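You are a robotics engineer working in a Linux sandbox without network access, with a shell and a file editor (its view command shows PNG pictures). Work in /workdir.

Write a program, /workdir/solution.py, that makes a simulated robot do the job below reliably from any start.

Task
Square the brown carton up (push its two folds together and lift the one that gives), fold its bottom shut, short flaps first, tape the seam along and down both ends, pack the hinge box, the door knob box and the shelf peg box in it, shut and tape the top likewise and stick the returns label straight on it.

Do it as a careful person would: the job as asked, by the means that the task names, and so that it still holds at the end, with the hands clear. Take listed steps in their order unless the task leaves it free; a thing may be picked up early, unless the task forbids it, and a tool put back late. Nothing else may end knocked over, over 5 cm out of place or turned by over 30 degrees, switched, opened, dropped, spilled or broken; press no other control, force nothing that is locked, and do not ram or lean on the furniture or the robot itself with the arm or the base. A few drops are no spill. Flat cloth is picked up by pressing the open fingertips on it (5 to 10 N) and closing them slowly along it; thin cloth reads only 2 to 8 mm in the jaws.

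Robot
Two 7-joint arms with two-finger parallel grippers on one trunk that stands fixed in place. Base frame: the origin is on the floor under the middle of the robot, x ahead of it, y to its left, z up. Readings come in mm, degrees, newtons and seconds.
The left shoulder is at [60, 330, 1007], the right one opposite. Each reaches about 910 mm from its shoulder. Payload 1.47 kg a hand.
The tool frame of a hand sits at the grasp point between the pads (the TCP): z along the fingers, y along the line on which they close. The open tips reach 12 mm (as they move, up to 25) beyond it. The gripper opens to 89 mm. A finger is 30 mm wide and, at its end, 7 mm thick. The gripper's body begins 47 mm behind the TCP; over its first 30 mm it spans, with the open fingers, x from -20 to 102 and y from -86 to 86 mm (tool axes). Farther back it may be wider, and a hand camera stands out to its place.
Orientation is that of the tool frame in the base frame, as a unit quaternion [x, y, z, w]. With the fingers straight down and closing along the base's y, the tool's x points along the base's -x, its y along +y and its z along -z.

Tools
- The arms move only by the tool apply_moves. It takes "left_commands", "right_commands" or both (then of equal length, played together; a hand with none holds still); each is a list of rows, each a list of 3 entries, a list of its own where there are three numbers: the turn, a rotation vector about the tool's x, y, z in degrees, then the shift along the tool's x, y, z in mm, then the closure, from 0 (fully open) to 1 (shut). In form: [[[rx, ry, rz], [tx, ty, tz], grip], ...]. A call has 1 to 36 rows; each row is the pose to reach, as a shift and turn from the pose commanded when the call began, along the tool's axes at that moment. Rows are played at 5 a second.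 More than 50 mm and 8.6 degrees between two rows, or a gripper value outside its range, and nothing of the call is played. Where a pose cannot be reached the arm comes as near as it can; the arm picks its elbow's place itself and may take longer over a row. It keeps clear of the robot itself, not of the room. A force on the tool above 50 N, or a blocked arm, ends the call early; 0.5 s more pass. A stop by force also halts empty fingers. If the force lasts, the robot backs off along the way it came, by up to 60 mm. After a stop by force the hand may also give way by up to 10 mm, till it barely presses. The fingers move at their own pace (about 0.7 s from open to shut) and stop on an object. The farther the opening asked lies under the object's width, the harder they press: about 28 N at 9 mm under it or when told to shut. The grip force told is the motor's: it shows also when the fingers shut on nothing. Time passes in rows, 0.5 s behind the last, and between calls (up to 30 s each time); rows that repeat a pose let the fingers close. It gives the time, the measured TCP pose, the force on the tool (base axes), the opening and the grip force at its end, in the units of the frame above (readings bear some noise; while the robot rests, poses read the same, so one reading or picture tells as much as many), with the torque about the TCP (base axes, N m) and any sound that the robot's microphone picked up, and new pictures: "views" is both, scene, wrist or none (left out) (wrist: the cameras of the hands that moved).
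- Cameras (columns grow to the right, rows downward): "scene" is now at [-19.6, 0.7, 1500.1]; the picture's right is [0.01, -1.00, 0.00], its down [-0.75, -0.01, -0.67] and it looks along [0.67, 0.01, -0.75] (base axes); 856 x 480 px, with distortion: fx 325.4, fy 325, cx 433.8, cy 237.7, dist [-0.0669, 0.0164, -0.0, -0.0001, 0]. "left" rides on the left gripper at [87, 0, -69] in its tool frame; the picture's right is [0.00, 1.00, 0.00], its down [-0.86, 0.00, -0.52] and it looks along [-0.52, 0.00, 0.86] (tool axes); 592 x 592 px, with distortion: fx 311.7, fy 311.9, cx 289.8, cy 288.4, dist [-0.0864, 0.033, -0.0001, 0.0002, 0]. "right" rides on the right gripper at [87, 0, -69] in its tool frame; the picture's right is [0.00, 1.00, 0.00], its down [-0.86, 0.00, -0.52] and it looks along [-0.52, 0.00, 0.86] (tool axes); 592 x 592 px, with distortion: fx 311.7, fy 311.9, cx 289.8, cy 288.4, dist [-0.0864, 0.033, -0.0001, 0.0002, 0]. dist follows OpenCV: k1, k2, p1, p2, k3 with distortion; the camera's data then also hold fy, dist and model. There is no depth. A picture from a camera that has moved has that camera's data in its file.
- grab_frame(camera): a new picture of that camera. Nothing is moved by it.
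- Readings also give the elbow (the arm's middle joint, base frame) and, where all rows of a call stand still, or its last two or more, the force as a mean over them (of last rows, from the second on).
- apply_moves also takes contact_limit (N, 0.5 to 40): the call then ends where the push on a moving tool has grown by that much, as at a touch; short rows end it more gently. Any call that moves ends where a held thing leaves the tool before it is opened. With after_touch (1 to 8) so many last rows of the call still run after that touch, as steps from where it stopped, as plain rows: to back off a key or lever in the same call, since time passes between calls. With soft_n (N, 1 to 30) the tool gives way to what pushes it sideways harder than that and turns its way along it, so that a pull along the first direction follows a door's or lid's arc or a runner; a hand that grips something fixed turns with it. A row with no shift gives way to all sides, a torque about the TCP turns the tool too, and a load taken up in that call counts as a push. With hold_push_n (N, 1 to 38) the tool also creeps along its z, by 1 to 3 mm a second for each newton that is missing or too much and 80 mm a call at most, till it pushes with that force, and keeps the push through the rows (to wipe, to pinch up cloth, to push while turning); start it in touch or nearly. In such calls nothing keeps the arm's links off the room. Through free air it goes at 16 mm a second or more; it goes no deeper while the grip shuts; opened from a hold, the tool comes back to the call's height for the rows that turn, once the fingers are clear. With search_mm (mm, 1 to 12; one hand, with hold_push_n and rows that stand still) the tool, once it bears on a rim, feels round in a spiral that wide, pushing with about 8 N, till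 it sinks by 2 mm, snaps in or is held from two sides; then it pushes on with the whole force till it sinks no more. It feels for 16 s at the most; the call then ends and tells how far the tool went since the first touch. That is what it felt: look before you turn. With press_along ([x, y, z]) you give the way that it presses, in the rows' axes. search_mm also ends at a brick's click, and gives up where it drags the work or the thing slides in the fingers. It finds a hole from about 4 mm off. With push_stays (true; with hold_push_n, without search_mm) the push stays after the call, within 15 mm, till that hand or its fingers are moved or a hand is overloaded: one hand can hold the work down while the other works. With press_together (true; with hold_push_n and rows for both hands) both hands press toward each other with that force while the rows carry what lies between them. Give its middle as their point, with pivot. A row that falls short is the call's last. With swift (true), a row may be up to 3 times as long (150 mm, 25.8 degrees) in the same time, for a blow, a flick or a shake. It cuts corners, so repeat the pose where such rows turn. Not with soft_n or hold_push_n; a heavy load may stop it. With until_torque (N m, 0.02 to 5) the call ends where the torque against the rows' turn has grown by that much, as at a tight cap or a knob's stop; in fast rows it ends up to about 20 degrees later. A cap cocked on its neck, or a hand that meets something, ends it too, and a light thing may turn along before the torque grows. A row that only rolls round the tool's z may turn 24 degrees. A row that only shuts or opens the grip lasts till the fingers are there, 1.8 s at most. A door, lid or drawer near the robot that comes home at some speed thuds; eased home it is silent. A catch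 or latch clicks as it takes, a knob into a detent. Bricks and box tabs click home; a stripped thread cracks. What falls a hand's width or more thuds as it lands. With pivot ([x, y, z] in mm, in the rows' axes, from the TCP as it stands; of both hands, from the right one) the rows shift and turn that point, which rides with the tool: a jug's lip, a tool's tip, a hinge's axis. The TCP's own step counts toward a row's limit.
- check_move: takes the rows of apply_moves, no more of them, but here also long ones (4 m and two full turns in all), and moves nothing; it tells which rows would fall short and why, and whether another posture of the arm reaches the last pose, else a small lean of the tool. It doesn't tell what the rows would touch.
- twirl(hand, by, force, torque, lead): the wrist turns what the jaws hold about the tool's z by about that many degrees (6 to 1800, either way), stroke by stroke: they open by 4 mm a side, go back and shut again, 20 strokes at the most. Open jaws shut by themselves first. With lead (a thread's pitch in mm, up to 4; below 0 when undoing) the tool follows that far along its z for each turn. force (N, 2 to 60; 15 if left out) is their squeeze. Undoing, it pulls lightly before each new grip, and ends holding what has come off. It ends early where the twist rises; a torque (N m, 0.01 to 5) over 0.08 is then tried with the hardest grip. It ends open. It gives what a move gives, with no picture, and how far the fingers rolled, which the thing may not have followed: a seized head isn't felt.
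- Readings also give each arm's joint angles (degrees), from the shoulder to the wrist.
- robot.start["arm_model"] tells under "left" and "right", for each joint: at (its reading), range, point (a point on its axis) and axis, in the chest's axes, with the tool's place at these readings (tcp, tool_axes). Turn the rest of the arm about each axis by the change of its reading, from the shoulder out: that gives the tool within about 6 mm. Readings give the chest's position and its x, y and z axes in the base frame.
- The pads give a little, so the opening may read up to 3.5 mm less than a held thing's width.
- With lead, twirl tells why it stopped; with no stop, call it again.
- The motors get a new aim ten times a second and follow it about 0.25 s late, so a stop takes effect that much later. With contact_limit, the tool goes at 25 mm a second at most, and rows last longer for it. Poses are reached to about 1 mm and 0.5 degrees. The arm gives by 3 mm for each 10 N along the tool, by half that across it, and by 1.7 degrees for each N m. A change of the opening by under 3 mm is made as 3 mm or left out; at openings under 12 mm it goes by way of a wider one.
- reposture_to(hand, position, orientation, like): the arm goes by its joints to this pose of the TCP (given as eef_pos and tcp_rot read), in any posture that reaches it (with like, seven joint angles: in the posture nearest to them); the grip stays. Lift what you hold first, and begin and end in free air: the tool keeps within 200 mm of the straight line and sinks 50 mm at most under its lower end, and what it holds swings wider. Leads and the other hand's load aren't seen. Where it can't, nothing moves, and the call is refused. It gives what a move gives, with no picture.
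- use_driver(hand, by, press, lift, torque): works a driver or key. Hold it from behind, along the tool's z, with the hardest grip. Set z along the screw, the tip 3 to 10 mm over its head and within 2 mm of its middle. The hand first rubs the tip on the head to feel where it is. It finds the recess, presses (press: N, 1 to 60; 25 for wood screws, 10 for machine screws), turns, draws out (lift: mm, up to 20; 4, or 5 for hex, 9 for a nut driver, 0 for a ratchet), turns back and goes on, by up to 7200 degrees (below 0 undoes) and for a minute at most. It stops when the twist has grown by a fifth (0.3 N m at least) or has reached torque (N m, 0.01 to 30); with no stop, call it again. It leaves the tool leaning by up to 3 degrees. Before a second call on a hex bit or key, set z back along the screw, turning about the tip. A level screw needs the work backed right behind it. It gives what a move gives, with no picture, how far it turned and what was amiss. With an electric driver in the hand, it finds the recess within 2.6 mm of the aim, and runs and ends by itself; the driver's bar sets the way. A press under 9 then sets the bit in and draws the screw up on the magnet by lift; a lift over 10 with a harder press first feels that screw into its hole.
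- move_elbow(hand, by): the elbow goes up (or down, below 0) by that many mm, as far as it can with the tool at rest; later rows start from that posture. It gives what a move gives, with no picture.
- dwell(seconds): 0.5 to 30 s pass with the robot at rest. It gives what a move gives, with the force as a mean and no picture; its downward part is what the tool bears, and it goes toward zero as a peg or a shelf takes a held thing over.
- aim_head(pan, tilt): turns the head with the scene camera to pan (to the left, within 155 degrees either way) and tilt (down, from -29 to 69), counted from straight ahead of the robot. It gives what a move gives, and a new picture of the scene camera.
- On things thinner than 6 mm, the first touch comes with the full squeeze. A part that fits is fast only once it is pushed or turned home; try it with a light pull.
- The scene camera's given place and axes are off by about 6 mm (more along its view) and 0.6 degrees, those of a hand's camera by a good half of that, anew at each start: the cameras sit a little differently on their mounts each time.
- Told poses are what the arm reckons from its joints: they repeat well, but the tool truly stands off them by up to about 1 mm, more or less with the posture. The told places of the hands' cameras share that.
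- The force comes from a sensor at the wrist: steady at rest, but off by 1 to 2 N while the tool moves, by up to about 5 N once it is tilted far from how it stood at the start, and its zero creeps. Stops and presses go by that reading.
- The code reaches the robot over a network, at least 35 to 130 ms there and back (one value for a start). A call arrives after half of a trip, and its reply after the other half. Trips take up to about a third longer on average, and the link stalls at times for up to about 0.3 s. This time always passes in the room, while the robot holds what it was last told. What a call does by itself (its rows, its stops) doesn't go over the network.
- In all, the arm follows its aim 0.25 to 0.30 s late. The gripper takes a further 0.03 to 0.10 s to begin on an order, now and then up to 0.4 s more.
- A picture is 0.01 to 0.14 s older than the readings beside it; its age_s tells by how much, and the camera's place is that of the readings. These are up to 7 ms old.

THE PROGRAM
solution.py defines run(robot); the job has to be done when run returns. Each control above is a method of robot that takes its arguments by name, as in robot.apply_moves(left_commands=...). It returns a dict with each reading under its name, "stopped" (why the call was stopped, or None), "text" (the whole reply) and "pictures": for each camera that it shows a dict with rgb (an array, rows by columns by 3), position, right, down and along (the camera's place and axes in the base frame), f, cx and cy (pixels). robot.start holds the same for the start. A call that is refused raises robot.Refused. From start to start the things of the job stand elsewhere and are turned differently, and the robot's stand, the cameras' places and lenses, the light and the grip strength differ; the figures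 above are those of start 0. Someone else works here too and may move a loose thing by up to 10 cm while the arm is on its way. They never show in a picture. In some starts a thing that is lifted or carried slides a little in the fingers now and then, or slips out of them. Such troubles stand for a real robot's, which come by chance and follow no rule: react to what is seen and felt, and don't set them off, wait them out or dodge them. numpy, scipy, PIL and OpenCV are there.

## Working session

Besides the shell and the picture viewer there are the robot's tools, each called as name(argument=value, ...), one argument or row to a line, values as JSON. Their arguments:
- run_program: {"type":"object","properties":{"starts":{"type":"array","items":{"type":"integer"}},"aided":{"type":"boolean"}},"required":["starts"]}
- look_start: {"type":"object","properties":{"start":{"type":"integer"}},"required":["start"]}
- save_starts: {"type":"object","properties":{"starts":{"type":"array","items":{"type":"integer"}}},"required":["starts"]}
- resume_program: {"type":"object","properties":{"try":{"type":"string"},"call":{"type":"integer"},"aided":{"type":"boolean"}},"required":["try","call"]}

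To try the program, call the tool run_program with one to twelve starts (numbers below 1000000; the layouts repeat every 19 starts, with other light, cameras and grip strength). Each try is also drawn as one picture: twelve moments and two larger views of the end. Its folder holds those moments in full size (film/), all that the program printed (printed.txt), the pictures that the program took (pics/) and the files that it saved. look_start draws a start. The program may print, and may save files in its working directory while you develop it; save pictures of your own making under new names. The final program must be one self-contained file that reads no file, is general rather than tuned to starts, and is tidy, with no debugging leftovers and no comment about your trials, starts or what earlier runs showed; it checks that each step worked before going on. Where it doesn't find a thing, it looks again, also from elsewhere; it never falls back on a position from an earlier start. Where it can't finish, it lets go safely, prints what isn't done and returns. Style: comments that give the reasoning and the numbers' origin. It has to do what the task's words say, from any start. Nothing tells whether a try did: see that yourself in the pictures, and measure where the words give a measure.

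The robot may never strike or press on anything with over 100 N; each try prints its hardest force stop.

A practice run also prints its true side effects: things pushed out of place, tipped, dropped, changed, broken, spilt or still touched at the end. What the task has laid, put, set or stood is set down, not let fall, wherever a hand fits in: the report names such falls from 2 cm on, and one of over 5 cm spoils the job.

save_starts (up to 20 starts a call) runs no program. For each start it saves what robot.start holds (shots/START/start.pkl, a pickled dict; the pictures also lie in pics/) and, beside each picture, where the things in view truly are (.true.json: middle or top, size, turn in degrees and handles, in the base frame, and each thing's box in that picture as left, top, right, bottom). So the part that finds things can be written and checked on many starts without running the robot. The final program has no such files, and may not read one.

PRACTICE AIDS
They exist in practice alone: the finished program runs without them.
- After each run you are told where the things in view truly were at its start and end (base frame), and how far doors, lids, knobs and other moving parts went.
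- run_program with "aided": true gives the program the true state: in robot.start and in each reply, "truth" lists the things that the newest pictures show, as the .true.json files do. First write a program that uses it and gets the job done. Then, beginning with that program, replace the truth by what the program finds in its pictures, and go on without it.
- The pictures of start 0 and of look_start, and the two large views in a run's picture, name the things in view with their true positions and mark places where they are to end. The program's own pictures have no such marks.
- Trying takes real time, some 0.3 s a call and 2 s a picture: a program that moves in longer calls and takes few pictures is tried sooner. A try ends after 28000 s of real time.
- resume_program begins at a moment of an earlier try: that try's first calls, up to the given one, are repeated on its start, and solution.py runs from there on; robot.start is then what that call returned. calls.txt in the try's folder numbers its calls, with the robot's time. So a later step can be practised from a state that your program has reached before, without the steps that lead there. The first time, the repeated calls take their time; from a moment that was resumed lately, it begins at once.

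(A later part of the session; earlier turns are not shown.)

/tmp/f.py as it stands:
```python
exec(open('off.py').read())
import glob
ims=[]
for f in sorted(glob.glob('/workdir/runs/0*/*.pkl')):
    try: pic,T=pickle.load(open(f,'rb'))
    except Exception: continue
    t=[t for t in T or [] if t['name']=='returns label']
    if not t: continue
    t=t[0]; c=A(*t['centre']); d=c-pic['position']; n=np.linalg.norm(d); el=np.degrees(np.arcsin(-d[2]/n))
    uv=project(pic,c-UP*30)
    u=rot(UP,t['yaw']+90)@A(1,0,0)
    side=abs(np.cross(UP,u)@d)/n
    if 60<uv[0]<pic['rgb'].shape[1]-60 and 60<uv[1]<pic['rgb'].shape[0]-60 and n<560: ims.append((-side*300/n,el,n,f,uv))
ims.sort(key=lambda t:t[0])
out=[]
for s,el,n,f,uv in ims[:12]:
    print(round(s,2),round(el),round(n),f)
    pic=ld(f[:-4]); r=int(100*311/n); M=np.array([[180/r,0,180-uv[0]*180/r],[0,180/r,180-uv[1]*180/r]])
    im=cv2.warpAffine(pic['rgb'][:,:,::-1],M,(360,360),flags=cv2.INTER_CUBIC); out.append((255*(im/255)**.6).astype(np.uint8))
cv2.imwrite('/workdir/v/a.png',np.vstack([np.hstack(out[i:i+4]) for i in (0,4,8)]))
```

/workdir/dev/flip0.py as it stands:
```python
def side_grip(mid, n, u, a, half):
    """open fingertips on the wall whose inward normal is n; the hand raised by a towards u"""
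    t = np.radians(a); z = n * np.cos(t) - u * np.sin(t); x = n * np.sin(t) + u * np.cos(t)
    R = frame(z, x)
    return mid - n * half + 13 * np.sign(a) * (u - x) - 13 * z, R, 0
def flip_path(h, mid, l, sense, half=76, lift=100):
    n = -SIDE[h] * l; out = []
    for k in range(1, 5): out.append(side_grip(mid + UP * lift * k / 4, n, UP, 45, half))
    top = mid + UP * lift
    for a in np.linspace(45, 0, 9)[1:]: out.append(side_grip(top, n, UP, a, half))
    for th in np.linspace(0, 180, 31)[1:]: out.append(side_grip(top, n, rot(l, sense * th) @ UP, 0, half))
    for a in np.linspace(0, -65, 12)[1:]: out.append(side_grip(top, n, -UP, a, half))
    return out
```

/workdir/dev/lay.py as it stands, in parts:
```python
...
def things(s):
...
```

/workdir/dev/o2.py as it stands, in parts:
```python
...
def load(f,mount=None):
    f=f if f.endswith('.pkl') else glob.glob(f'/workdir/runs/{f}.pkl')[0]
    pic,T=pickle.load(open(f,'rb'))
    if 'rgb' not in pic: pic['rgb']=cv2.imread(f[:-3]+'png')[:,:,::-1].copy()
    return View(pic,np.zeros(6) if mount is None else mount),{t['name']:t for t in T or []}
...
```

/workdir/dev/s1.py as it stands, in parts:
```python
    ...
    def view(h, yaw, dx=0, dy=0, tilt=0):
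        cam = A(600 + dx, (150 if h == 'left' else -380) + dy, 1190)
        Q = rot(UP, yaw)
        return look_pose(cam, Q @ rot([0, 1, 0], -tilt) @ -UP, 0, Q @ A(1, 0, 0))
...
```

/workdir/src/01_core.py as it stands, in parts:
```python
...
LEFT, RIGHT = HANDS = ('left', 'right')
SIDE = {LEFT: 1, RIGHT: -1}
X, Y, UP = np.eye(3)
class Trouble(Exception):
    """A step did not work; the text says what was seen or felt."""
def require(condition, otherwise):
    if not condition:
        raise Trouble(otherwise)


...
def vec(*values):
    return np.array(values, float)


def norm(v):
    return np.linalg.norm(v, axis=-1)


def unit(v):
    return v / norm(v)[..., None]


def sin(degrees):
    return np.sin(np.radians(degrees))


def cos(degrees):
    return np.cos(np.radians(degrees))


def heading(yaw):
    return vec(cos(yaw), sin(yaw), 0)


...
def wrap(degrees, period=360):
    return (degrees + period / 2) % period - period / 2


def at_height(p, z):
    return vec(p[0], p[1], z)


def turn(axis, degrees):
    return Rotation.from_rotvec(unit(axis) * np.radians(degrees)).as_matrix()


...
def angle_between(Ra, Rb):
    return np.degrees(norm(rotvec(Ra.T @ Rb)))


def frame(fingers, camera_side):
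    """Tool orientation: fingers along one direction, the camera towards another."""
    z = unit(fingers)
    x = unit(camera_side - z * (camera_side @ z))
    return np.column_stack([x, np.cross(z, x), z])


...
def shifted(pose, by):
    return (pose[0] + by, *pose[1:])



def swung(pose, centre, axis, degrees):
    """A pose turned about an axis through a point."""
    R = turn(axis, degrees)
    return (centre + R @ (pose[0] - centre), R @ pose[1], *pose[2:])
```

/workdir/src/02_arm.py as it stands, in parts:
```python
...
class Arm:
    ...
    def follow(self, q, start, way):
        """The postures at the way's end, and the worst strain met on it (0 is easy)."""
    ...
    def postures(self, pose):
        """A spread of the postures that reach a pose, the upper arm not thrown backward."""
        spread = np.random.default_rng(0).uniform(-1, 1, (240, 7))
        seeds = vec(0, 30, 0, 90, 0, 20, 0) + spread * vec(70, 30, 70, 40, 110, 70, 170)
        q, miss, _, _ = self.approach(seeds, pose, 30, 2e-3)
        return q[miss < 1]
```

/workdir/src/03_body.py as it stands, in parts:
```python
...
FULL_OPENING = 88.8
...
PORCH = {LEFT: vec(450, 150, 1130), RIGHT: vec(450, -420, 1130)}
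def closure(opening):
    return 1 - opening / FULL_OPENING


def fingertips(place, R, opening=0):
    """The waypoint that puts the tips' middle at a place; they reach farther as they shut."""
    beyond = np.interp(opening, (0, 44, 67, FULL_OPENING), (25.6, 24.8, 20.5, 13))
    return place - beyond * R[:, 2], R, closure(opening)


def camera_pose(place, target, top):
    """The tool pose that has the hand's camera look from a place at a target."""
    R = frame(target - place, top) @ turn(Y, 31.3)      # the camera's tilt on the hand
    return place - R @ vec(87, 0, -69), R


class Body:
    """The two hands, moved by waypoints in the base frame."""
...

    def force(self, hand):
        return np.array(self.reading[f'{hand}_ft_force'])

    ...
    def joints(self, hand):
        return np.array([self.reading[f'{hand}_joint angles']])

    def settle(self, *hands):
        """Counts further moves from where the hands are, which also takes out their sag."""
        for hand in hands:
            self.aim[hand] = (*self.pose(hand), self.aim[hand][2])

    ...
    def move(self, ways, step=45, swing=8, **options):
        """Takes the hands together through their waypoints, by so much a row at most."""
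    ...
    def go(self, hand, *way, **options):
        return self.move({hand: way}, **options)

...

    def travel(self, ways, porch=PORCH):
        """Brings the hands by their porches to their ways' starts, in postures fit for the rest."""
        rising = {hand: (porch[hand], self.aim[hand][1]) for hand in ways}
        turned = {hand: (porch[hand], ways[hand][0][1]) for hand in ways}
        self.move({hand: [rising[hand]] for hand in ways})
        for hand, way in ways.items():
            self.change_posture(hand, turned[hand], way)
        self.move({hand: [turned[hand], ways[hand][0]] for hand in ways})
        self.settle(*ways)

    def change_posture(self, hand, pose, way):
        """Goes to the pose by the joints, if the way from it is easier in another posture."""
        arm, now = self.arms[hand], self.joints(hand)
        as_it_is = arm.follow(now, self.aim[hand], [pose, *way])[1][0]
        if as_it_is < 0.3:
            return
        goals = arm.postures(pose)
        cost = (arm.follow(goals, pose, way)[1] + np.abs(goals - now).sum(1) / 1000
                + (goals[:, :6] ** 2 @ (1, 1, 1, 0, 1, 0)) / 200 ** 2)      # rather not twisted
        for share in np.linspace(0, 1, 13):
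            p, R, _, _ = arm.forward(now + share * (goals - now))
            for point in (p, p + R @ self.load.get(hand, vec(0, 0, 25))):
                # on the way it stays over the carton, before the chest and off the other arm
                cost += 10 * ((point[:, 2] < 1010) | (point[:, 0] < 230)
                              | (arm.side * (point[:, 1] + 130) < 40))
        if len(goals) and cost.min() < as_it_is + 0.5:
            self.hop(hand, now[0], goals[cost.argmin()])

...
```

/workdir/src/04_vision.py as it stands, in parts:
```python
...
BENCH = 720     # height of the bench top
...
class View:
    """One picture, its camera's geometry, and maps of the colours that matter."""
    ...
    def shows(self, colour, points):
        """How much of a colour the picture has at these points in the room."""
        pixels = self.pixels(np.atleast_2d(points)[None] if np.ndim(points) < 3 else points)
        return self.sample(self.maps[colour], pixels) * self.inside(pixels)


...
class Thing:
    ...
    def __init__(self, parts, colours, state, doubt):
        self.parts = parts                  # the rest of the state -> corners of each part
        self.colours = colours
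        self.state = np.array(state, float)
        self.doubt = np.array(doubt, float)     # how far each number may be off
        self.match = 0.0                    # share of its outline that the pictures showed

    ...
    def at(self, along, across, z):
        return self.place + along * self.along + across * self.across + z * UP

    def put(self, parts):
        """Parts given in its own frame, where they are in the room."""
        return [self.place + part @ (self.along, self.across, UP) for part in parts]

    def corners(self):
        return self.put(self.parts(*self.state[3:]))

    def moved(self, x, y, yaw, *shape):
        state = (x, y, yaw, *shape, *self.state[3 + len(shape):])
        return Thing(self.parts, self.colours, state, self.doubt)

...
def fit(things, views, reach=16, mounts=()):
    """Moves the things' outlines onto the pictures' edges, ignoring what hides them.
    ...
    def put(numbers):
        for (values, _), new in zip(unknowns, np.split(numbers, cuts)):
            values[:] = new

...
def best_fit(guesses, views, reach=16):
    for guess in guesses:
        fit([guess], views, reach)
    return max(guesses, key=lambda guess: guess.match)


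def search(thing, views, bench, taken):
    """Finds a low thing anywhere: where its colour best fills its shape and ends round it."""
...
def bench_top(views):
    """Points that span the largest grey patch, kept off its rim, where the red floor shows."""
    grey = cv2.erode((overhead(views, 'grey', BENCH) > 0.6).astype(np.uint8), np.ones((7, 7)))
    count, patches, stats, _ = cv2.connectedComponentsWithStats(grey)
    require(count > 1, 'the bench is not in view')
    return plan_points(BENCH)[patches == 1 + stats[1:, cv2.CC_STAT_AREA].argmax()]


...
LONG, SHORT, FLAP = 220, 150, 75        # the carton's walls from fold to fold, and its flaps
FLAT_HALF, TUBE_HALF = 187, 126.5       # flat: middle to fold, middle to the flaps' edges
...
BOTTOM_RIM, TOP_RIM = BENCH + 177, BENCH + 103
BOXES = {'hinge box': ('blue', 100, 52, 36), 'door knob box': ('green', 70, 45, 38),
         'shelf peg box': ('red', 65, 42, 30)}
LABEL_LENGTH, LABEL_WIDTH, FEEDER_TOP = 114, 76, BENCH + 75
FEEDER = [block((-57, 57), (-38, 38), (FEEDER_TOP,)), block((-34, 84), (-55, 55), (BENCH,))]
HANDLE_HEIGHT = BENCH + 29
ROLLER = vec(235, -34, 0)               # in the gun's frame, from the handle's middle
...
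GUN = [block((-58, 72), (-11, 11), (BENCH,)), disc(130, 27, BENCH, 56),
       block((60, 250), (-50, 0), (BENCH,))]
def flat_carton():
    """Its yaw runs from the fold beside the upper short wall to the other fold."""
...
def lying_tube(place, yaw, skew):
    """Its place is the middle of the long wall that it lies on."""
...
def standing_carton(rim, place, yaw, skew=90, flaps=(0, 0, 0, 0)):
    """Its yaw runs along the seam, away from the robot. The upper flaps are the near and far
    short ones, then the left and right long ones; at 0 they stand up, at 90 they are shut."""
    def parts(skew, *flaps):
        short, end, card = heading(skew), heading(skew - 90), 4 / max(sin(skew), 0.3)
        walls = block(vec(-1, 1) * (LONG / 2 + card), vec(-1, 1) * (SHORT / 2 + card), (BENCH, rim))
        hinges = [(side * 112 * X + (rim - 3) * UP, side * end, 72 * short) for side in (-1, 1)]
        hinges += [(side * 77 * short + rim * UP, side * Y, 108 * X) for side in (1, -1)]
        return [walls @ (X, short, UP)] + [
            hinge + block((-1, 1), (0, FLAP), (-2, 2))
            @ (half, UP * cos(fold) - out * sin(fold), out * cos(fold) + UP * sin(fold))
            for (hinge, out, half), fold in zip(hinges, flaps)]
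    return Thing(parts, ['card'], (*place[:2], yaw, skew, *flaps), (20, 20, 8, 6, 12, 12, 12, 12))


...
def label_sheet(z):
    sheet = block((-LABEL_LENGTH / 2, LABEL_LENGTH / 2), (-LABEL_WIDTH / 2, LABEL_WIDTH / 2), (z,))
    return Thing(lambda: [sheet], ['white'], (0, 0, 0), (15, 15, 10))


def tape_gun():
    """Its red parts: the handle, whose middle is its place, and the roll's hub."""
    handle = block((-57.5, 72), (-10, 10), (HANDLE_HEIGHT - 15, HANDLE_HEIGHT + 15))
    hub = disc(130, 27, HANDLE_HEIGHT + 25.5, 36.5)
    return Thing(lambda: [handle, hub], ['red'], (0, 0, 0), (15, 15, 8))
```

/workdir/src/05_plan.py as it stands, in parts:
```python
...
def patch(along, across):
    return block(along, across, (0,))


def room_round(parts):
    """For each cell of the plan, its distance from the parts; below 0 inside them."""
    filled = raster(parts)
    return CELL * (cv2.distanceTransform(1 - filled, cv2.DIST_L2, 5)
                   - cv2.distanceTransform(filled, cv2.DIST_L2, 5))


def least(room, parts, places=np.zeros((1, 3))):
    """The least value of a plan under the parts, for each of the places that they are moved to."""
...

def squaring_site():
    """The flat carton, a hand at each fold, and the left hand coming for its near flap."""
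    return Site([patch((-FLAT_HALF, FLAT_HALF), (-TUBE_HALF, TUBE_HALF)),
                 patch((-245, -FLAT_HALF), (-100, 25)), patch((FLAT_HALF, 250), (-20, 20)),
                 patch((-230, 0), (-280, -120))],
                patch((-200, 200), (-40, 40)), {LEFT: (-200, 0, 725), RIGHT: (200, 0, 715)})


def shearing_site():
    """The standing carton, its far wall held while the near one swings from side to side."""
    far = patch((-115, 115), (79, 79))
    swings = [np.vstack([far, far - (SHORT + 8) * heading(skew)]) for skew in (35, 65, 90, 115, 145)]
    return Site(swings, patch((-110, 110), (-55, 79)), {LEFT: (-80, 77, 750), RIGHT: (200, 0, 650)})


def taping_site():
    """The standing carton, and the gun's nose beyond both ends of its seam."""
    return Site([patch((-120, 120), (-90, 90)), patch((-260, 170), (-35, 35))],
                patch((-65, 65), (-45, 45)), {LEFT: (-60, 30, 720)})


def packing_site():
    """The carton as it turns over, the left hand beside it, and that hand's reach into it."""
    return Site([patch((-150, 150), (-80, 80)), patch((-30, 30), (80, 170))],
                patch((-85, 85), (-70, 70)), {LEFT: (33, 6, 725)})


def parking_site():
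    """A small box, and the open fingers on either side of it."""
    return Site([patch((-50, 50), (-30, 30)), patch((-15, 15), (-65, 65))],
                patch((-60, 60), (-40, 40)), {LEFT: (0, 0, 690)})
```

```bash
cd /workdir/dev; for f in e33 e35 ; do echo "----- $f"; cat $f.py; done; cat lay.py; ls ../runs | tail -30 | tr '\n' ' '; cat ../shots/0/pics/000_scene.true.json | head -c 3500
```

```text
----- e33
def label_R(u, pitch): return frame(u * cos(pitch) - UP * sin(pitch), np.cross(UP, u))
def run(robot):
    robot = Spy(robot, 435); robot.start['arm_model'] = MODEL
    b = Body(robot); b.aim[RIGHT] = (*b.pose(RIGHT), 1); b.load[RIGHT] = vec(150, 0, 150)
    c, yaw = vec(601.1, -120.2, 825), -35
    e = heading(yaw); l = np.cross(UP, e)
    Gm = turn(UP, 10); H = vec(573, -589, 749)
    gp, gR = vec(35.3, -1.5, .1), frame(vec(sin(47), 0, -cos(47)), X)
    p, R = H + Gm @ gp, Gm @ gR
    b.travel({LEFT: [(PORCH[LEFT], frame(c - PORCH[LEFT], b.aim[LEFT][1][:, 0]) @ turn(Y, 5), 0)]}); snap(b, LEFT)
    b.travel({RIGHT: [(p + 200 * UP, R), (p, R)]}, {RIGHT: PORCH[RIGHT] + 70 * UP}); print(b.joints(RIGHT))
    b.go(RIGHT, (p + 30 * UP, R), step=25); print(b.go(RIGHT, (p - 5 * UP, R), step=3, contact_limit=3)); say(b, 'down'); b.load = {}
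    b.grip(53, RIGHT); b.shift({RIGHT: 200 * UP}); snap(b, 'scene'); tr(b, 'gun')
    t = c + 112 * e - UP * 40; P = camera_pose(t - 200 * unit(-e * .5 + .9 * l - .7 * UP), t, UP)
    b.travel({RIGHT: [shifted(P, 100 * UP), P]}); b.go(RIGHT, (*P, 0)); snap(b, RIGHT); b.shift({RIGHT: 100 * UP})
    b.travel({RIGHT: [(PORCH[RIGHT], frame(c - PORCH[RIGHT], b.aim[RIGHT][1][:, 0]) @ turn(Y, 5), 0)]}); snap(b, RIGHT)
    t = c - 112 * e - UP * 30; P = camera_pose(t - 200 * unit(e - .9 * UP), t, UP)
    b.travel({LEFT: [shifted(P, 100 * UP), P]}); b.go(LEFT, (*P, 0)); snap(b, LEFT); b.shift({LEFT: 100 * UP})
    c2 = vec(791, 58, 795); u = heading(-31)
    R = label_R(u, 25); P = fingertips(c2 - 43 * u, R, 30)
    R2 = label_R(e, 45); Q = fingertips(c + 34 * l - 12 * e + UP * 110, R2)
    b.travel({LEFT: [shifted(P, -60 * u + 150 * UP), P, shifted(P, 160 * UP), Q, shifted(Q, -100 * UP - 30 * e)]}); print(b.joints(LEFT))
    b.go(LEFT, shifted(P, -60 * u + 15 * UP)); b.go(LEFT, shifted(P, -25 * u), step=15); b.go(LEFT, P, step=8); b.grip(0, LEFT); say(b, 'shut', [LEFT])
    b.go(LEFT, *[shifted(P[:2], s * u + z * UP) for s, z in ((0, 10), (8, 30), (25, 60), (30, 100), (0, 160))], step=10)
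    b.go(LEFT, Q); snap(b, 'scene'); snap(b, RIGHT); tr(b, 'returns')
    t = c + 34 * l + UP * 30; P = camera_pose(t - 240 * unit(l - .45 * UP), t, UP)
    b.travel({RIGHT: [shifted(P, 100 * UP), P]}); b.go(RIGHT, (*P, 0)); snap(b, RIGHT); tr(b, 'returns'); say(b, 'end')
----- e35
def label_R(u, pitch): return frame(u * cos(pitch) - UP * sin(pitch), np.cross(UP, u))
def run(robot):
    robot = Spy(robot, 485); robot.start['arm_model'] = MODEL
    b = Body(robot); b.aim[LEFT] = (*b.pose(LEFT), 1)
    c, yaw = vec(601.1, -120.2, 825), -35
    e = heading(yaw); l = np.cross(UP, e); R = label_R(e, 45)
    at = lambda s, z, o=0: fingertips(c + 34 * l + s * e + z * UP, R, o)
    def rep(tag): say(b, tag, [LEFT]); snap(b, RIGHT); tr(b, 'returns')
    b.go(LEFT, at(0, 95), step=10); b.go(LEFT, at(0, 78), step=5); rep('touch')
    for phi, r in ((40, 97), (25, 97), (12, 97), (5, 97)):
        b.go(LEFT, at(57 - r * cos(phi), r * sin(phi)), step=6); rep(f'phi {phi}')
    b.go(LEFT, at(-40, 14, 14), step=3); b.grip(14, LEFT); rep('open')
    b.go(LEFT, at(-52, 15, 14), step=3); rep('back')
    b.go(LEFT, at(-70, 15, 14), step=3); rep('back')
    b.go(LEFT, at(-110, 60, 14), step=10); rep('away')
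import json,glob,numpy as np,cv2
def things(s):
    T={}
    import pickle
    for f in sorted(glob.glob(f'/workdir/runs/02[45]_start{s+19}/*.pkl')):
        for t in pickle.load(open(f,'rb'))[1]: T.setdefault(t['name'],t)
    for f in sorted(glob.glob(f'/workdir/shots/{s}/pics/*.true.json')):
        d=json.load(open(f)); d=d if isinstance(d,list) else d.get('things',d)
        for t in d: T.setdefault(t['name'],t)
    return T
if __name__=='__main__':
  ims=[]
  k=0.29
  for s in range(19):
    T=things(s); im=np.full((230,380,3),255,np.uint8)
    P=lambda x,y:(int(150-y*k),int(230-(x-330)*k))
    def box(c,l,w,yaw,col,off=0):
        a=np.radians(yaw);u=np.array([np.cos(a),np.sin(a)]);v=np.array([-u[1],u[0]]);c=np.array(c[:2])+off*u
        cv2.polylines(im,[np.array([P(*(c+i*u*l/2+j*v*w/2)) for i,j in((1,1),(1,-1),(-1,-1),(-1,1))])],True,col,1)
    for y in range(-700,501,100): cv2.line(im,P(330,y),P(1100,y),(235,235,235) if y else (190,190,190))
    for x in range(400,1101,100): cv2.line(im,P(x,600),P(x,-800),(235,235,235) if x!=600 else (190,190,190))
    o=[]
    for n,col in(('hinge box',(255,0,0)),('door knob box',(0,160,0)),('shelf peg box',(0,0,255)),('returns label',(0,0,0)),('carton leaflet',(150,150,150)),('label feeder',(0,0,0))):
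        if n in T: t=T[n]; box(t['centre'],*t['size'][:2],t['yaw'],col)
    t=T['brown carton']; box(t['centre'],370,251,t['yaw'],(0,120,180),75); o.append(f"C{t['centre'][:2]} {t['yaw']}")
    if 'red tape gun' in T:
        t=T['red tape gun']; box(t['centre'],320,110,t['yaw'],(200,0,200)); o.append(f"G{t['centre'][:2]} {t['yaw']}")
        cv2.line(im,P(t['centre'][0]-207,500),P(t['centre'][0]-207,-800),(0,200,200))
    t=T.get('returns label'); o.append(t and f"L{t['centre'][:2]} {t['yaw']}")
    t=T.get('carton leaflet'); o.append(t and f"P{t['centre'][:2]} {t['yaw']} {t['size']}")
    print(s,*o)
    cv2.putText(im,str(s),(4,18),0,.6,(0,0,0),2); cv2.rectangle(im,(0,0),(379,229),(0,0,0)); ims.append(im)
  ims.append(ims[0]*0+255)
  cv2.imwrite('/workdir/v/lay.png',np.vstack([np.hstack(ims[i:i+4]) for i in range(0,20,4)]))
028_start0 029_start0 030_start0 031_start0 032_start0 033_start0 034_start0 035_start0 036_start0 037_start0 038_start0 039_start0 040_start0 041_start0 042_start0 043_start0 044_start0 045_start0 046_start0 047_start0 048_start0 049_start0 050_start0 051_start0 052_start0 053_start0 054_start0 055_start0 056_start0 057_start0 {"time_s": 0.0, "things": [{"name": "brown carton", "centre": [629.0, -155.0, 722.0], "size": [220.0, 101.0, 4.0], "yaw": -90.0, "tilt": 0, "foot_top_z": [720.0, 723.0]}, {"name": "hinge box", "centre": [530.0, 106.0, 738.0], "size": [100.0, 52.0, 36.0], "yaw": -142.0, "tilt": 0, "foot_top_z": [720.0, 756.0], "box": [379, 253, 414, 291]}, {"name": "brown carton inside", "top": [584.0, -155.0, 798.0], "size": [208.0, 138.0], "yaw": -90.0}, {"name": "door knob box", "centre": [532.0, 223.0, 739.0], "size": [70.0, 45.0, 38.0], "yaw": 119.0, "tilt": 0, "foot_top_z": [720.0, 758.0], "box": [341, 257, 371, 284]}, {"name": "shelf peg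 box", "centre": [667.0, 103.0, 735.0], "size": [65.0, 42.0, 30.0], "yaw": 161.0, "tilt": 0, "foot_top_z": [720.0, 750.0], "box": [390, 226, 411, 248]}, {"name": "returns label", "centre": [791.0, 58.0, 795.0], "size": [76.0, 114.0, 0.0], "yaw": -121.0, "tilt": 0, "foot_top_z": [794.0, 796.0], "box": [402, 183, 435, 211]}, {"name": "brown carton back bottom flap", "centre": [539.0, -305.0, 731.0], "handles": [[510.0, -340.0, 731.0]], "moves": "turns", "axis": [0.0, -1.0, 0.0], "pivot": [578.0, -305.0, 731.0], "now": 0.0, "shut_open": [90.0, 0.0], "box": [500, 260, 577, 283]}, {"name": "brown carton front bottom flap", "centre": [540.0, -155.0, 722.0], "handles": [[510.0, -119.0, 722.0]], "moves": "turns", "axis": [0.0, 1.0, 0.0], "pivot": [578.0, -155.0, 722.0], "now": 0.0, "shut_open": [90.0, 0.0], "box": [450, 262, 525, 284]}, {"name": "brown carton left bottom flap", "centre": [544.0, -120.0, 728.0], "handles": [[514.0, -144.0, 729.0]], "moves": "turns", "axis": [0.0, -1.0, 0.03], "pivot": [582.0, -120.0, 728.0], "now": 0.0, "shut_open": [90.0, 0.0], "box": [450, 259, 501, 281]}, {"name": "brown carton back wall", "centre": [628.0, -305.0, 731.0], "moves": "turns", "axis": [-1.0, 0.0, 0.0], "pivot": [628.0, -415.0, 729.0], "now": 178.0, "shut_open": [90.0, 0.0], "box": [494, 235, 572, 262]}, {"name": "brown carton left wall", "centre": [629.0, -120.0, 728.0], "moves": "turns", "axis": [-1.0, 0.0, 0.0], "pivot": [628.0, -195.0, 729.0], "now": 2.0, "shut_open": [90.0, 0.0], "box": [447, 236, 498, 260]}]}
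```

View /workdir/start0/pics/000_scene.png

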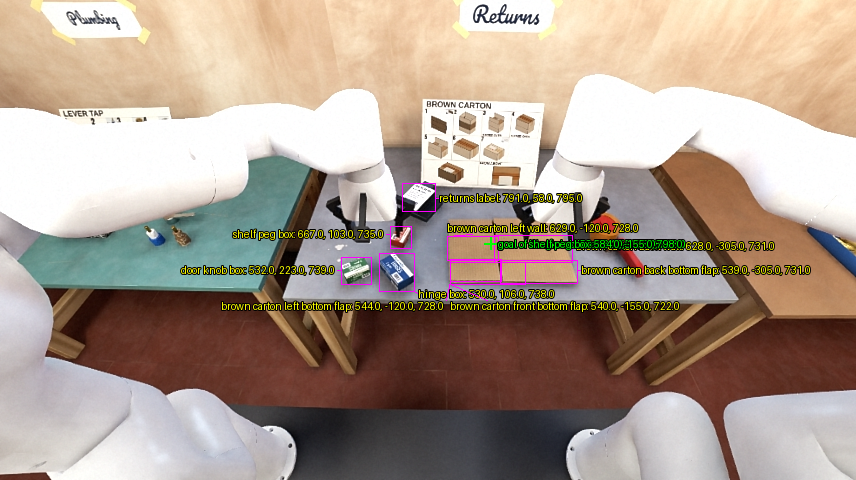

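```bash
cd /workdir; cat dev/mont.py; ls runs/057_start0 runs/057_start0/film | head -60; cat runs/057_start0/printed.txt | head -30; cat dev/t2.py | head -60; nproc; free -g | head -2
```

```text
import sys,cv2,numpy as np,glob,os
# usage: mont.py out cols scale files...
out,cols,sc=sys.argv[1],int(sys.argv[2]),float(sys.argv[3])
ims=[]
for f in sys.argv[4:]:
    crop=None
    if '@' in f: f,c=f.split('@'); crop=list(map(int,c.split(',')))
    im=cv2.imread(f) if os.path.exists(f) else None
    if im is None: continue
    if crop: im=im[crop[1]:crop[3],crop[0]:crop[2]]
    im=cv2.resize(im,None,fx=sc,fy=sc,interpolation=cv2.INTER_CUBIC if sc>1 else cv2.INTER_AREA)
    cv2.putText(im,os.path.basename(f)[:-4],(4,16),0,0.55,(0,0,0),3);cv2.putText(im,os.path.basename(f)[:-4],(4,16),0,0.55,(0,255,255),1)
    ims.append(im)
if not ims: ims=[np.zeros((40,40,3),np.uint8)]
H=max(i.shape[0] for i in ims);W=max(i.shape[1] for i in ims)
ims=[np.pad(i,((0,H-i.shape[0]),(0,W-i.shape[1]),(0,0))) for i in ims]
while len(ims)%cols: ims.append(ims[0]*0)
cv2.imwrite('/workdir/v/'+out+'.png',np.vstack([np.hstack(ims[k:k+cols]) for k in range(0,len(ims),cols)]))
runs/057_start0:
0488_right.pkl
0488_right.png
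0490_right.pkl
0490_right.png
0492_right.pkl
0492_right.png
0494_right.pkl
0494_right.png
0496_right.pkl
0496_right.png
0499_right.pkl
0499_right.png
0501_right.pkl
0501_right.png
0503_right.pkl
0503_right.png
0505_right.pkl
0505_right.png
calls.txt
film
film.png
log.txt
pics
printed.txt
solution.py

runs/057_start0/film:
00_610s.png
01_610s.png
02_644s.png
03_644s.png
04_644s.png
05_644s.png
06_678s.png
07_678s.png
08_678s.png
09_678s.png
10_712s.png
11_712s.png
exec(open('off.py').read()); exec(open('flip0.py').read())
for W in ((600,-125),(625,-210),(550,-100)):
  for h in SIDE:
    for sense in (1,-1):
        P = flip_path(h, A(*W,835), A(0,1,0), sense)
        q,e = natural(h,*P[0][:2]); Q=[q]; E=[e]
        for p,R,g in P[1:]:
            q,e = ik(h,p,R,q,None); Q.append(q); E.append(e)
        Q=np.array(Q); print(W,h,sense,'err',round(max(E),1), Q[0].round(), Q[11].round(), Q[41].round(), Q[-1].round())
2
               total        used        free      shared  buff/cache   available
Mem:               3           0           3           0           0           3
```

```bash
cd /workdir; cat dev/s1.py; ls v | head -40; python3 -c "import dill" ; python3 -c "import cloudpickle"; ls runs/00[1-3]*/ | head -40; for r in 045 050 053 054 055 056; do echo $r $(wc -l < runs/${r}_start0/calls.txt) $(stat -c %y runs/${r}_start0/solution.py | cut -c12-19) $(stat -c %y runs/${r}_start0/film.png| cut -c12-19) $(tail -1 runs/${r}_start0/calls.txt | cut -c1-60); done
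```

```text
def run(robot):
    b = Bot(robot)
    def view(h, yaw, dx=0, dy=0, tilt=0):
        cam = A(600 + dx, (150 if h == 'left' else -380) + dy, 1190)
        Q = rot(UP, yaw)
        return look_pose(cam, Q @ rot([0, 1, 0], -tilt) @ -UP, 0, Q @ A(1, 0, 0))
    for h in SIDE:
        b.go(h, A(b.cmd[h][0][0], b.cmd[h][0][1], max(1080, b.cmd[h][0][2])))
    for h in SIDE: b.repost(h, *view(h, 0)); print(b.q(h))
    for k, a in enumerate(((0,), (50, -40, 50, 8), (-50, -40, -50, 8))):
        if k: b.go2(view('left', *a), view('right', *a)); print(b.q('left'), b.q('right'))
        b.snap('left', f'L{k}'); b.snap('right', f'R{k}')
    b.go2((A(380, 520, 1100), FW), (A(380, -620, 1100), FW)); print(b.q('left'), b.q('right'))
    robot.aim_head(pan=-12, tilt=50); b.snap('scene', 'S')
a.png
b.png
card.png
lay.png
ov0.png
ov18.png
ov9.png
runs/002_start18/:
pics

runs/003_start0/:
001_right.pkl
001_right.png
002_scene.pkl
002_scene.png
calls.txt
film
film.png
pics
printed.txt
solution.py
045 307 13:42:57 00:00:00 307 419.6 s grab_frame
050 413 13:56:31 00:00:00 413 579.1 s apply_moves
053 437 14:25:24 00:00:00 437 618.6 s apply_moves
054 440 14:28:22 00:00:00 440 622.2 s apply_moves
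055 447 14:37:43 00:00:00 447 631.1 s reposture_to
056 485 14:39:53 00:00:00 485 695.7 s grab_frameTraceback (most recent call last):
  File "<string>", line 1, in <module>
    import dill
ModuleNotFoundError: No module named 'dill'
Traceback (most recent call last):
  File "<string>", line 1, in <module>
    import cloudpickle
ModuleNotFoundError: No module named 'cloudpickle'
```

View /workdir/v/card.png

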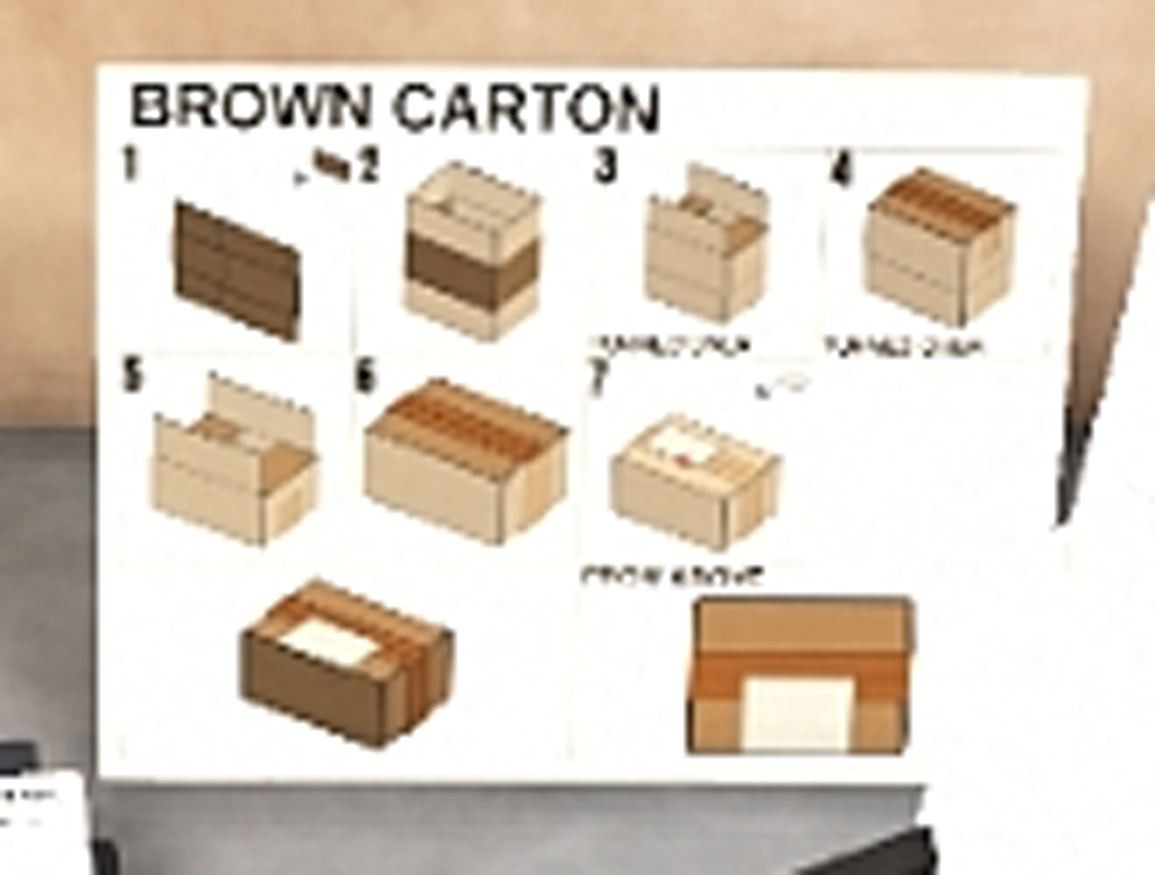

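```bash
cd /workdir; cat > src/06_hands.py <<'E'


# ---------------------------------------------------------------- how the hands meet the work

def leaning(towards, degrees, camera_side):
    """Fingers down, their tips ahead in a level direction."""
    return frame(towards * sin(degrees) - UP * cos(degrees), camera_side)


def riding(pose, thing, goal):
    """The way of a hand that keeps its hold while a thing slides and turns to a goal."""
    return [shifted(swung(pose, thing.place, UP, wrap(goal.yaw - thing.yaw) * share),
                    (goal.place - thing.place) * share) for share in np.linspace(0, 1, 9)]


def is_at(thing, goal, distance, degrees):
    return norm(thing.place - goal.place) < distance and abs(wrap(thing.yaw - goal.yaw)) < degrees


def squaring_ways(flat, left_tip, right_tip):
    """The left tips stay behind their fold; the right ones ride up with the fold that gives."""
    ways = {LEFT: [], RIGHT: []}
    # The squeeze is what the arms give by under the push: most of it goes into starting the
    # creases. The fingers lean away from the rising walls, the right tips creep under the
    # corner, and both hands drift to the right to make room for the left one's lean.
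    for skew, squeeze, left_lean, right_lean, under in (
            (2, 8, 7, 8, 0), (3.2, 12, 7, 8, 0), (3.5, 22, 7, 8, 0), (8, 20, 7, 8, 0),
            (13, 13, 7, 8, 0), (20, 9, 7, 8, 0), (30, 7, 7, 10, 1), (40, 5, 10, 15, 3),
            (50, 3, 18, 20, 5), (60, 2, 28, 25, 8), (75, 1, 38, 30, 10), (88, 0, 45, 35, 12),
            (96, 0, 48, 35, 12)):
        wall = flat.along * cos(skew) + UP * sin(skew)
        drift = flat.along * 0.8 * SHORT * (1 - cos(skew))
        ways[LEFT].append(fingertips(
            left_tip + drift + flat.along * squeeze + UP * (7 * sin(left_lean) - 0.8),
            leaning(flat.along, left_lean, -flat.across)))
        ways[RIGHT].append(fingertips(
            right_tip + drift - flat.along * (squeeze + SHORT) + wall * (SHORT - under) - UP * 5.2,
            leaning(-flat.along, right_lean, flat.across)))
    return ways


def at_flap(hinge, out, fold, radius):
    """Where fingertips meet a flap, and its outer normal there. A flap that leans out
    is lifted by its edge, with the tips as far under that as when it stands upright."""
    if fold < 0:
        return hinge + FLAP * (UP * cos(fold) - out * sin(fold)) - UP * (FLAP - radius), out
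    return hinge + radius * (UP * cos(fold) - out * sin(fold)), out * cos(fold) + UP * sin(fold)


def pushing(place, normal, R):
    """Shut fingers on a face; their tips' edges lie 13 from the middle, and half the card is 2."""
    return fingertips(place + normal * (2 + 13 * abs(normal @ R[:, 0])), R)


def short_flap_way(carton, rim, hand):
    """Card springs back by about 60 degrees, so a flap folded by 160 stays level."""
    out, now = -SIDE[hand] * carton.along, min(carton.state[4 if hand == LEFT else 5], 60)
    folds = np.r_[np.linspace(now - 15, 160, 19), np.linspace(150, 70, 9)]
    return [pushing(*at_flap(carton.place + 112 * out + (rim - 3) * UP, out, fold, 56),
                    leaning(-out, np.interp(fold, (0, 70, 115, 160), (0, 18, 18, 8)), out))
            for fold in folds]


def long_flap_ways(carton, rim):
    """The right hand folds its flap ahead. The left one, a little open, folds its own with the
    outer finger and ends astride the seam, so that it alone holds both flaps down."""
    def left(fold):
        place, normal = at_flap(carton.at(-75, 77, rim), carton.across, fold, 57)
        return fingertips(place + 2 * normal - 17 * carton.across + 4 * UP,
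                          leaning(carton.along, 15, -carton.along), 34)

    def right(fold):
        return pushing(*at_flap(carton.at(-5, -77, rim), -carton.across, fold, 52),
                       leaning(carton.across, 35, -carton.across))

    start = np.minimum(carton.state[6:], 45) - 8
    keys = np.maximum([start, (-25, -25), (0, 0), (15, 15), (40, 45), (45, 90), (70, 94), (90, 94),
                       (97, 94)], start)
    folds = np.vstack([np.linspace(a, b, 5)[1:] for a, b in zip(keys, keys[1:]) if (a != b).any()])
    return {LEFT: [shifted(left(start[0]), 6 * carton.across), *map(left, folds[:, 0])],
            RIGHT: [shifted(right(start[1]), -6 * carton.across), *map(right, folds[:, 1])]}


def on_wall(middle, hand, raised, up=UP, half=75):
    """Both open fingertips on a long wall of a carton that lies along x. The hand is raised
    from the wall's normal towards `up`, and rolls on the tips' edges, 13 from their middle."""
    inward = -SIDE[hand] * Y
    R = frame(inward * cos(raised) - up * sin(raised), inward * sin(raised) + up * cos(raised))
    return middle - inward * half + 13 * np.sign(raised) * (up - R[:, 0]) - 13 * R[:, 2], R, 0


def box_grasp(box, name, camera_side, along=0):
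    """Across its width, 15 down from its top; the lean lifts the camera clear of the rest."""
    _, _, width, height = BOXES[name]
    side = box.along * np.sign(box.along @ camera_side)
    return fingertips(box.at(along, 0, BENCH + height - 15), leaning(side, 6, side), width + 22)


# The gun is held slantwise from behind, its handle against the palm, which bears its weight.
GUN_GRIP = vec(35, 0, 2), frame(vec(sin(47), 0, -cos(47)), X)
GUN_LOAD = vec(150, 0, 150)     # its roller, in the tool's frame
LEG = 48                        # how far down each end the roller goes


def with_gun(grip, carton, top, track):
    """The tool's way for a track of the gun: its roller's middle along the seam and over the
    top, and how far its handle leans from upright towards the robot, the way that it travels."""
    way = []
    for along, over, lean in track:
        nose = carton.along * sin(lean) - UP * cos(lean)
        axes = np.column_stack([nose, np.cross(nose, carton.across), -carton.across])
        way.append((carton.at(along, 0, top + over) + axes @ (grip[0] - ROLLER), axes @ grip[1]))
    return way


def label_grip(along, pitch):
    """Fingers along a label, one above it and one under it."""
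    return frame(along * cos(pitch) - UP * sin(pitch), np.cross(UP, along))
E
cat > src/07_job.py <<'E'


# ---------------------------------------------------------------- the job

UPRIGHT, SHUT = (0, 0, 0, 0), (95, 95, 90, 90)      # the four flaps' folds
CARD = 1.5, 6                                       # what the jaws read on one flap


class Job:
    """The steps. Each starts from what it sees, so that it can be tried again, and checks its end."""

    def __init__(self, robot):
        self.robot, self.body = robot, Body(robot)
        self.mounts = {camera: np.zeros(6) for camera in (*HANDS, 'scene')}
        self.views, self.viewed_at = [], None
        self.bench = self.gun = self.label = self.carton = self.gun_rest = None
        self.boxes, self.sites = {}, {}
        self.rim = BOTTOM_RIM

    # ------------------------------------------------------------ looking

    def look(self, *cameras):
        return [View(self.robot.grab_frame(camera=camera)['pictures'][camera], self.mounts[camera])
                for camera in cameras]

    def stand_back(self, target, *hands):
        """Takes the hands to their porches, open and pointing at a place, as their cameras then do."""
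        self.body.travel({hand: [(PORCH[hand], frame(target - PORCH[hand], self.body.aim[hand][1][:, 0])
                                  @ turn(Y, 5), 0)] for hand in hands})

    def carton_views(self):
        """The carton from three sides; the pictures hold until a hand moves."""
        if self.viewed_at is not self.body.reading:
            self.stand_back(at_height(self.carton.place, BENCH + 90), *HANDS)
            self.views, self.viewed_at = self.look(LEFT, RIGHT, 'scene'), self.body.reading
        return self.views

    def from_above(self, place, height):
        """A picture straight down, which shows a standing flap against the bench."""
        outward = at_height(place - self.body.arms[RIGHT].shoulder, 0)
        self.body.travel({RIGHT: [(*camera_pose(at_height(place, height), place, outward), 0)]})
        return self.look(RIGHT)

    def see_carton(self, *rivals, views=None):
        """Fits the carton as expected or in a rival shape; if none fits well, all round about too."""
        views = views or self.carton_views()
        shapes = [self.carton, *rivals]
        found = best_fit([shape.moved(*shape.state) for shape in shapes], views, 24)
        if found.match < 0.45:
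            found = best_fit([found] + [
                shape.moved(*(shape.place + 70 * heading(way))[:2], shape.yaw + twist)
                for shape in shapes for way in range(0, 360, 60) for twist in (-15, 15)], views, 40)
        require(found.match > 0.2, 'the carton is not seen')
        self.carton = found
        return found

    def expect(self, site=None, skew=None, flaps=None):
        """Notes what a move should have made of the standing carton."""
        site, state = site or self.carton, self.carton.state
        self.carton = standing_carton(self.rim, site.place, site.yaw, skew or state[3],
                                      state[4:] if flaps is None else flaps)

    def fixtures(self):
        return self.gun.put(GUN) + self.label.put(FEEDER)

    def find_again(self, thing, views, taken):
        """Someone may have moved it meanwhile, so it is also searched for."""
        found = best_fit([thing.moved(*thing.state), search(thing, views, self.bench, taken)], views, 10)
        require(found.match > 0.3, 'a thing is not seen where it lay, nor elsewhere')
        return found

    def survey(self):
        """Finds everything from above, and fits the cameras' mounts by what they all see."""
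        self.robot.aim_head(pan=-12, tilt=50)
        views = []
        for ahead, aside in ((530, 0), (600, 110), (470, -80)):
            ways = {hand: [(*camera_pose(place, place - UP + 0.1 * heading(roll), heading(roll)), 0)
                           for roll in (0, 50, -50)
                           for place in [vec(ahead, -115 + SIDE[hand] * (265 + aside), 1190)
                                         + 60 * heading(roll)]] for hand in HANDS}
            self.body.travel(ways)
            for poses in zip(*ways.values()):
                self.body.move({hand: [pose] for hand, pose in zip(HANDS, poses)})
                views += self.look(*HANDS)
            self.stand_back(vec(620, -150, BENCH), *HANDS)
            views += self.look('scene')
            self.bench, taken, things = bench_top(views), [], []
            for thing in (tape_gun(), flat_carton(), label_sheet(FEEDER_TOP), *map(small_box, BOXES)):
                things.append(search(thing, views, self.bench, taken))
                taken += things[-1].corners() if taken else things[-1].put(GUN)
            fit(things, views, 12, [(self.mounts[hand], vec(2.5, 2.5, 2.5, 0.25, 0.25, 0.25))
                                    for hand in HANDS] + [(self.mounts['scene'], vec(4, 4, 7, 0.5, 0.5, 0.5))])
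            if min(thing.match for thing in things) > 0.4:
                break
        require(min(thing.match for thing in things) > 0.3, 'not all things are seen')
        self.gun, flat, self.label, *boxes = things
        self.boxes = dict(zip(BOXES, boxes))
        self.label.state[2] = wrap(self.label.yaw, 180)     # its free end is towards the robot

        def slots(guess):       # the dark slots between the flaps of the upper two walls
            points = [guess.at(-s, t, BENCH + 10) for s in range(29, 46, 2) for t in (-110, -90, -70, 70, 90, 110)]
            return sum(view.shows('dark', points).sum() for view in views)

        self.carton = max(flat, flat.moved(*flat.place[:2], wrap(flat.yaw + 180)), key=slots)
        self.choose_sites()

    def choose_sites(self):
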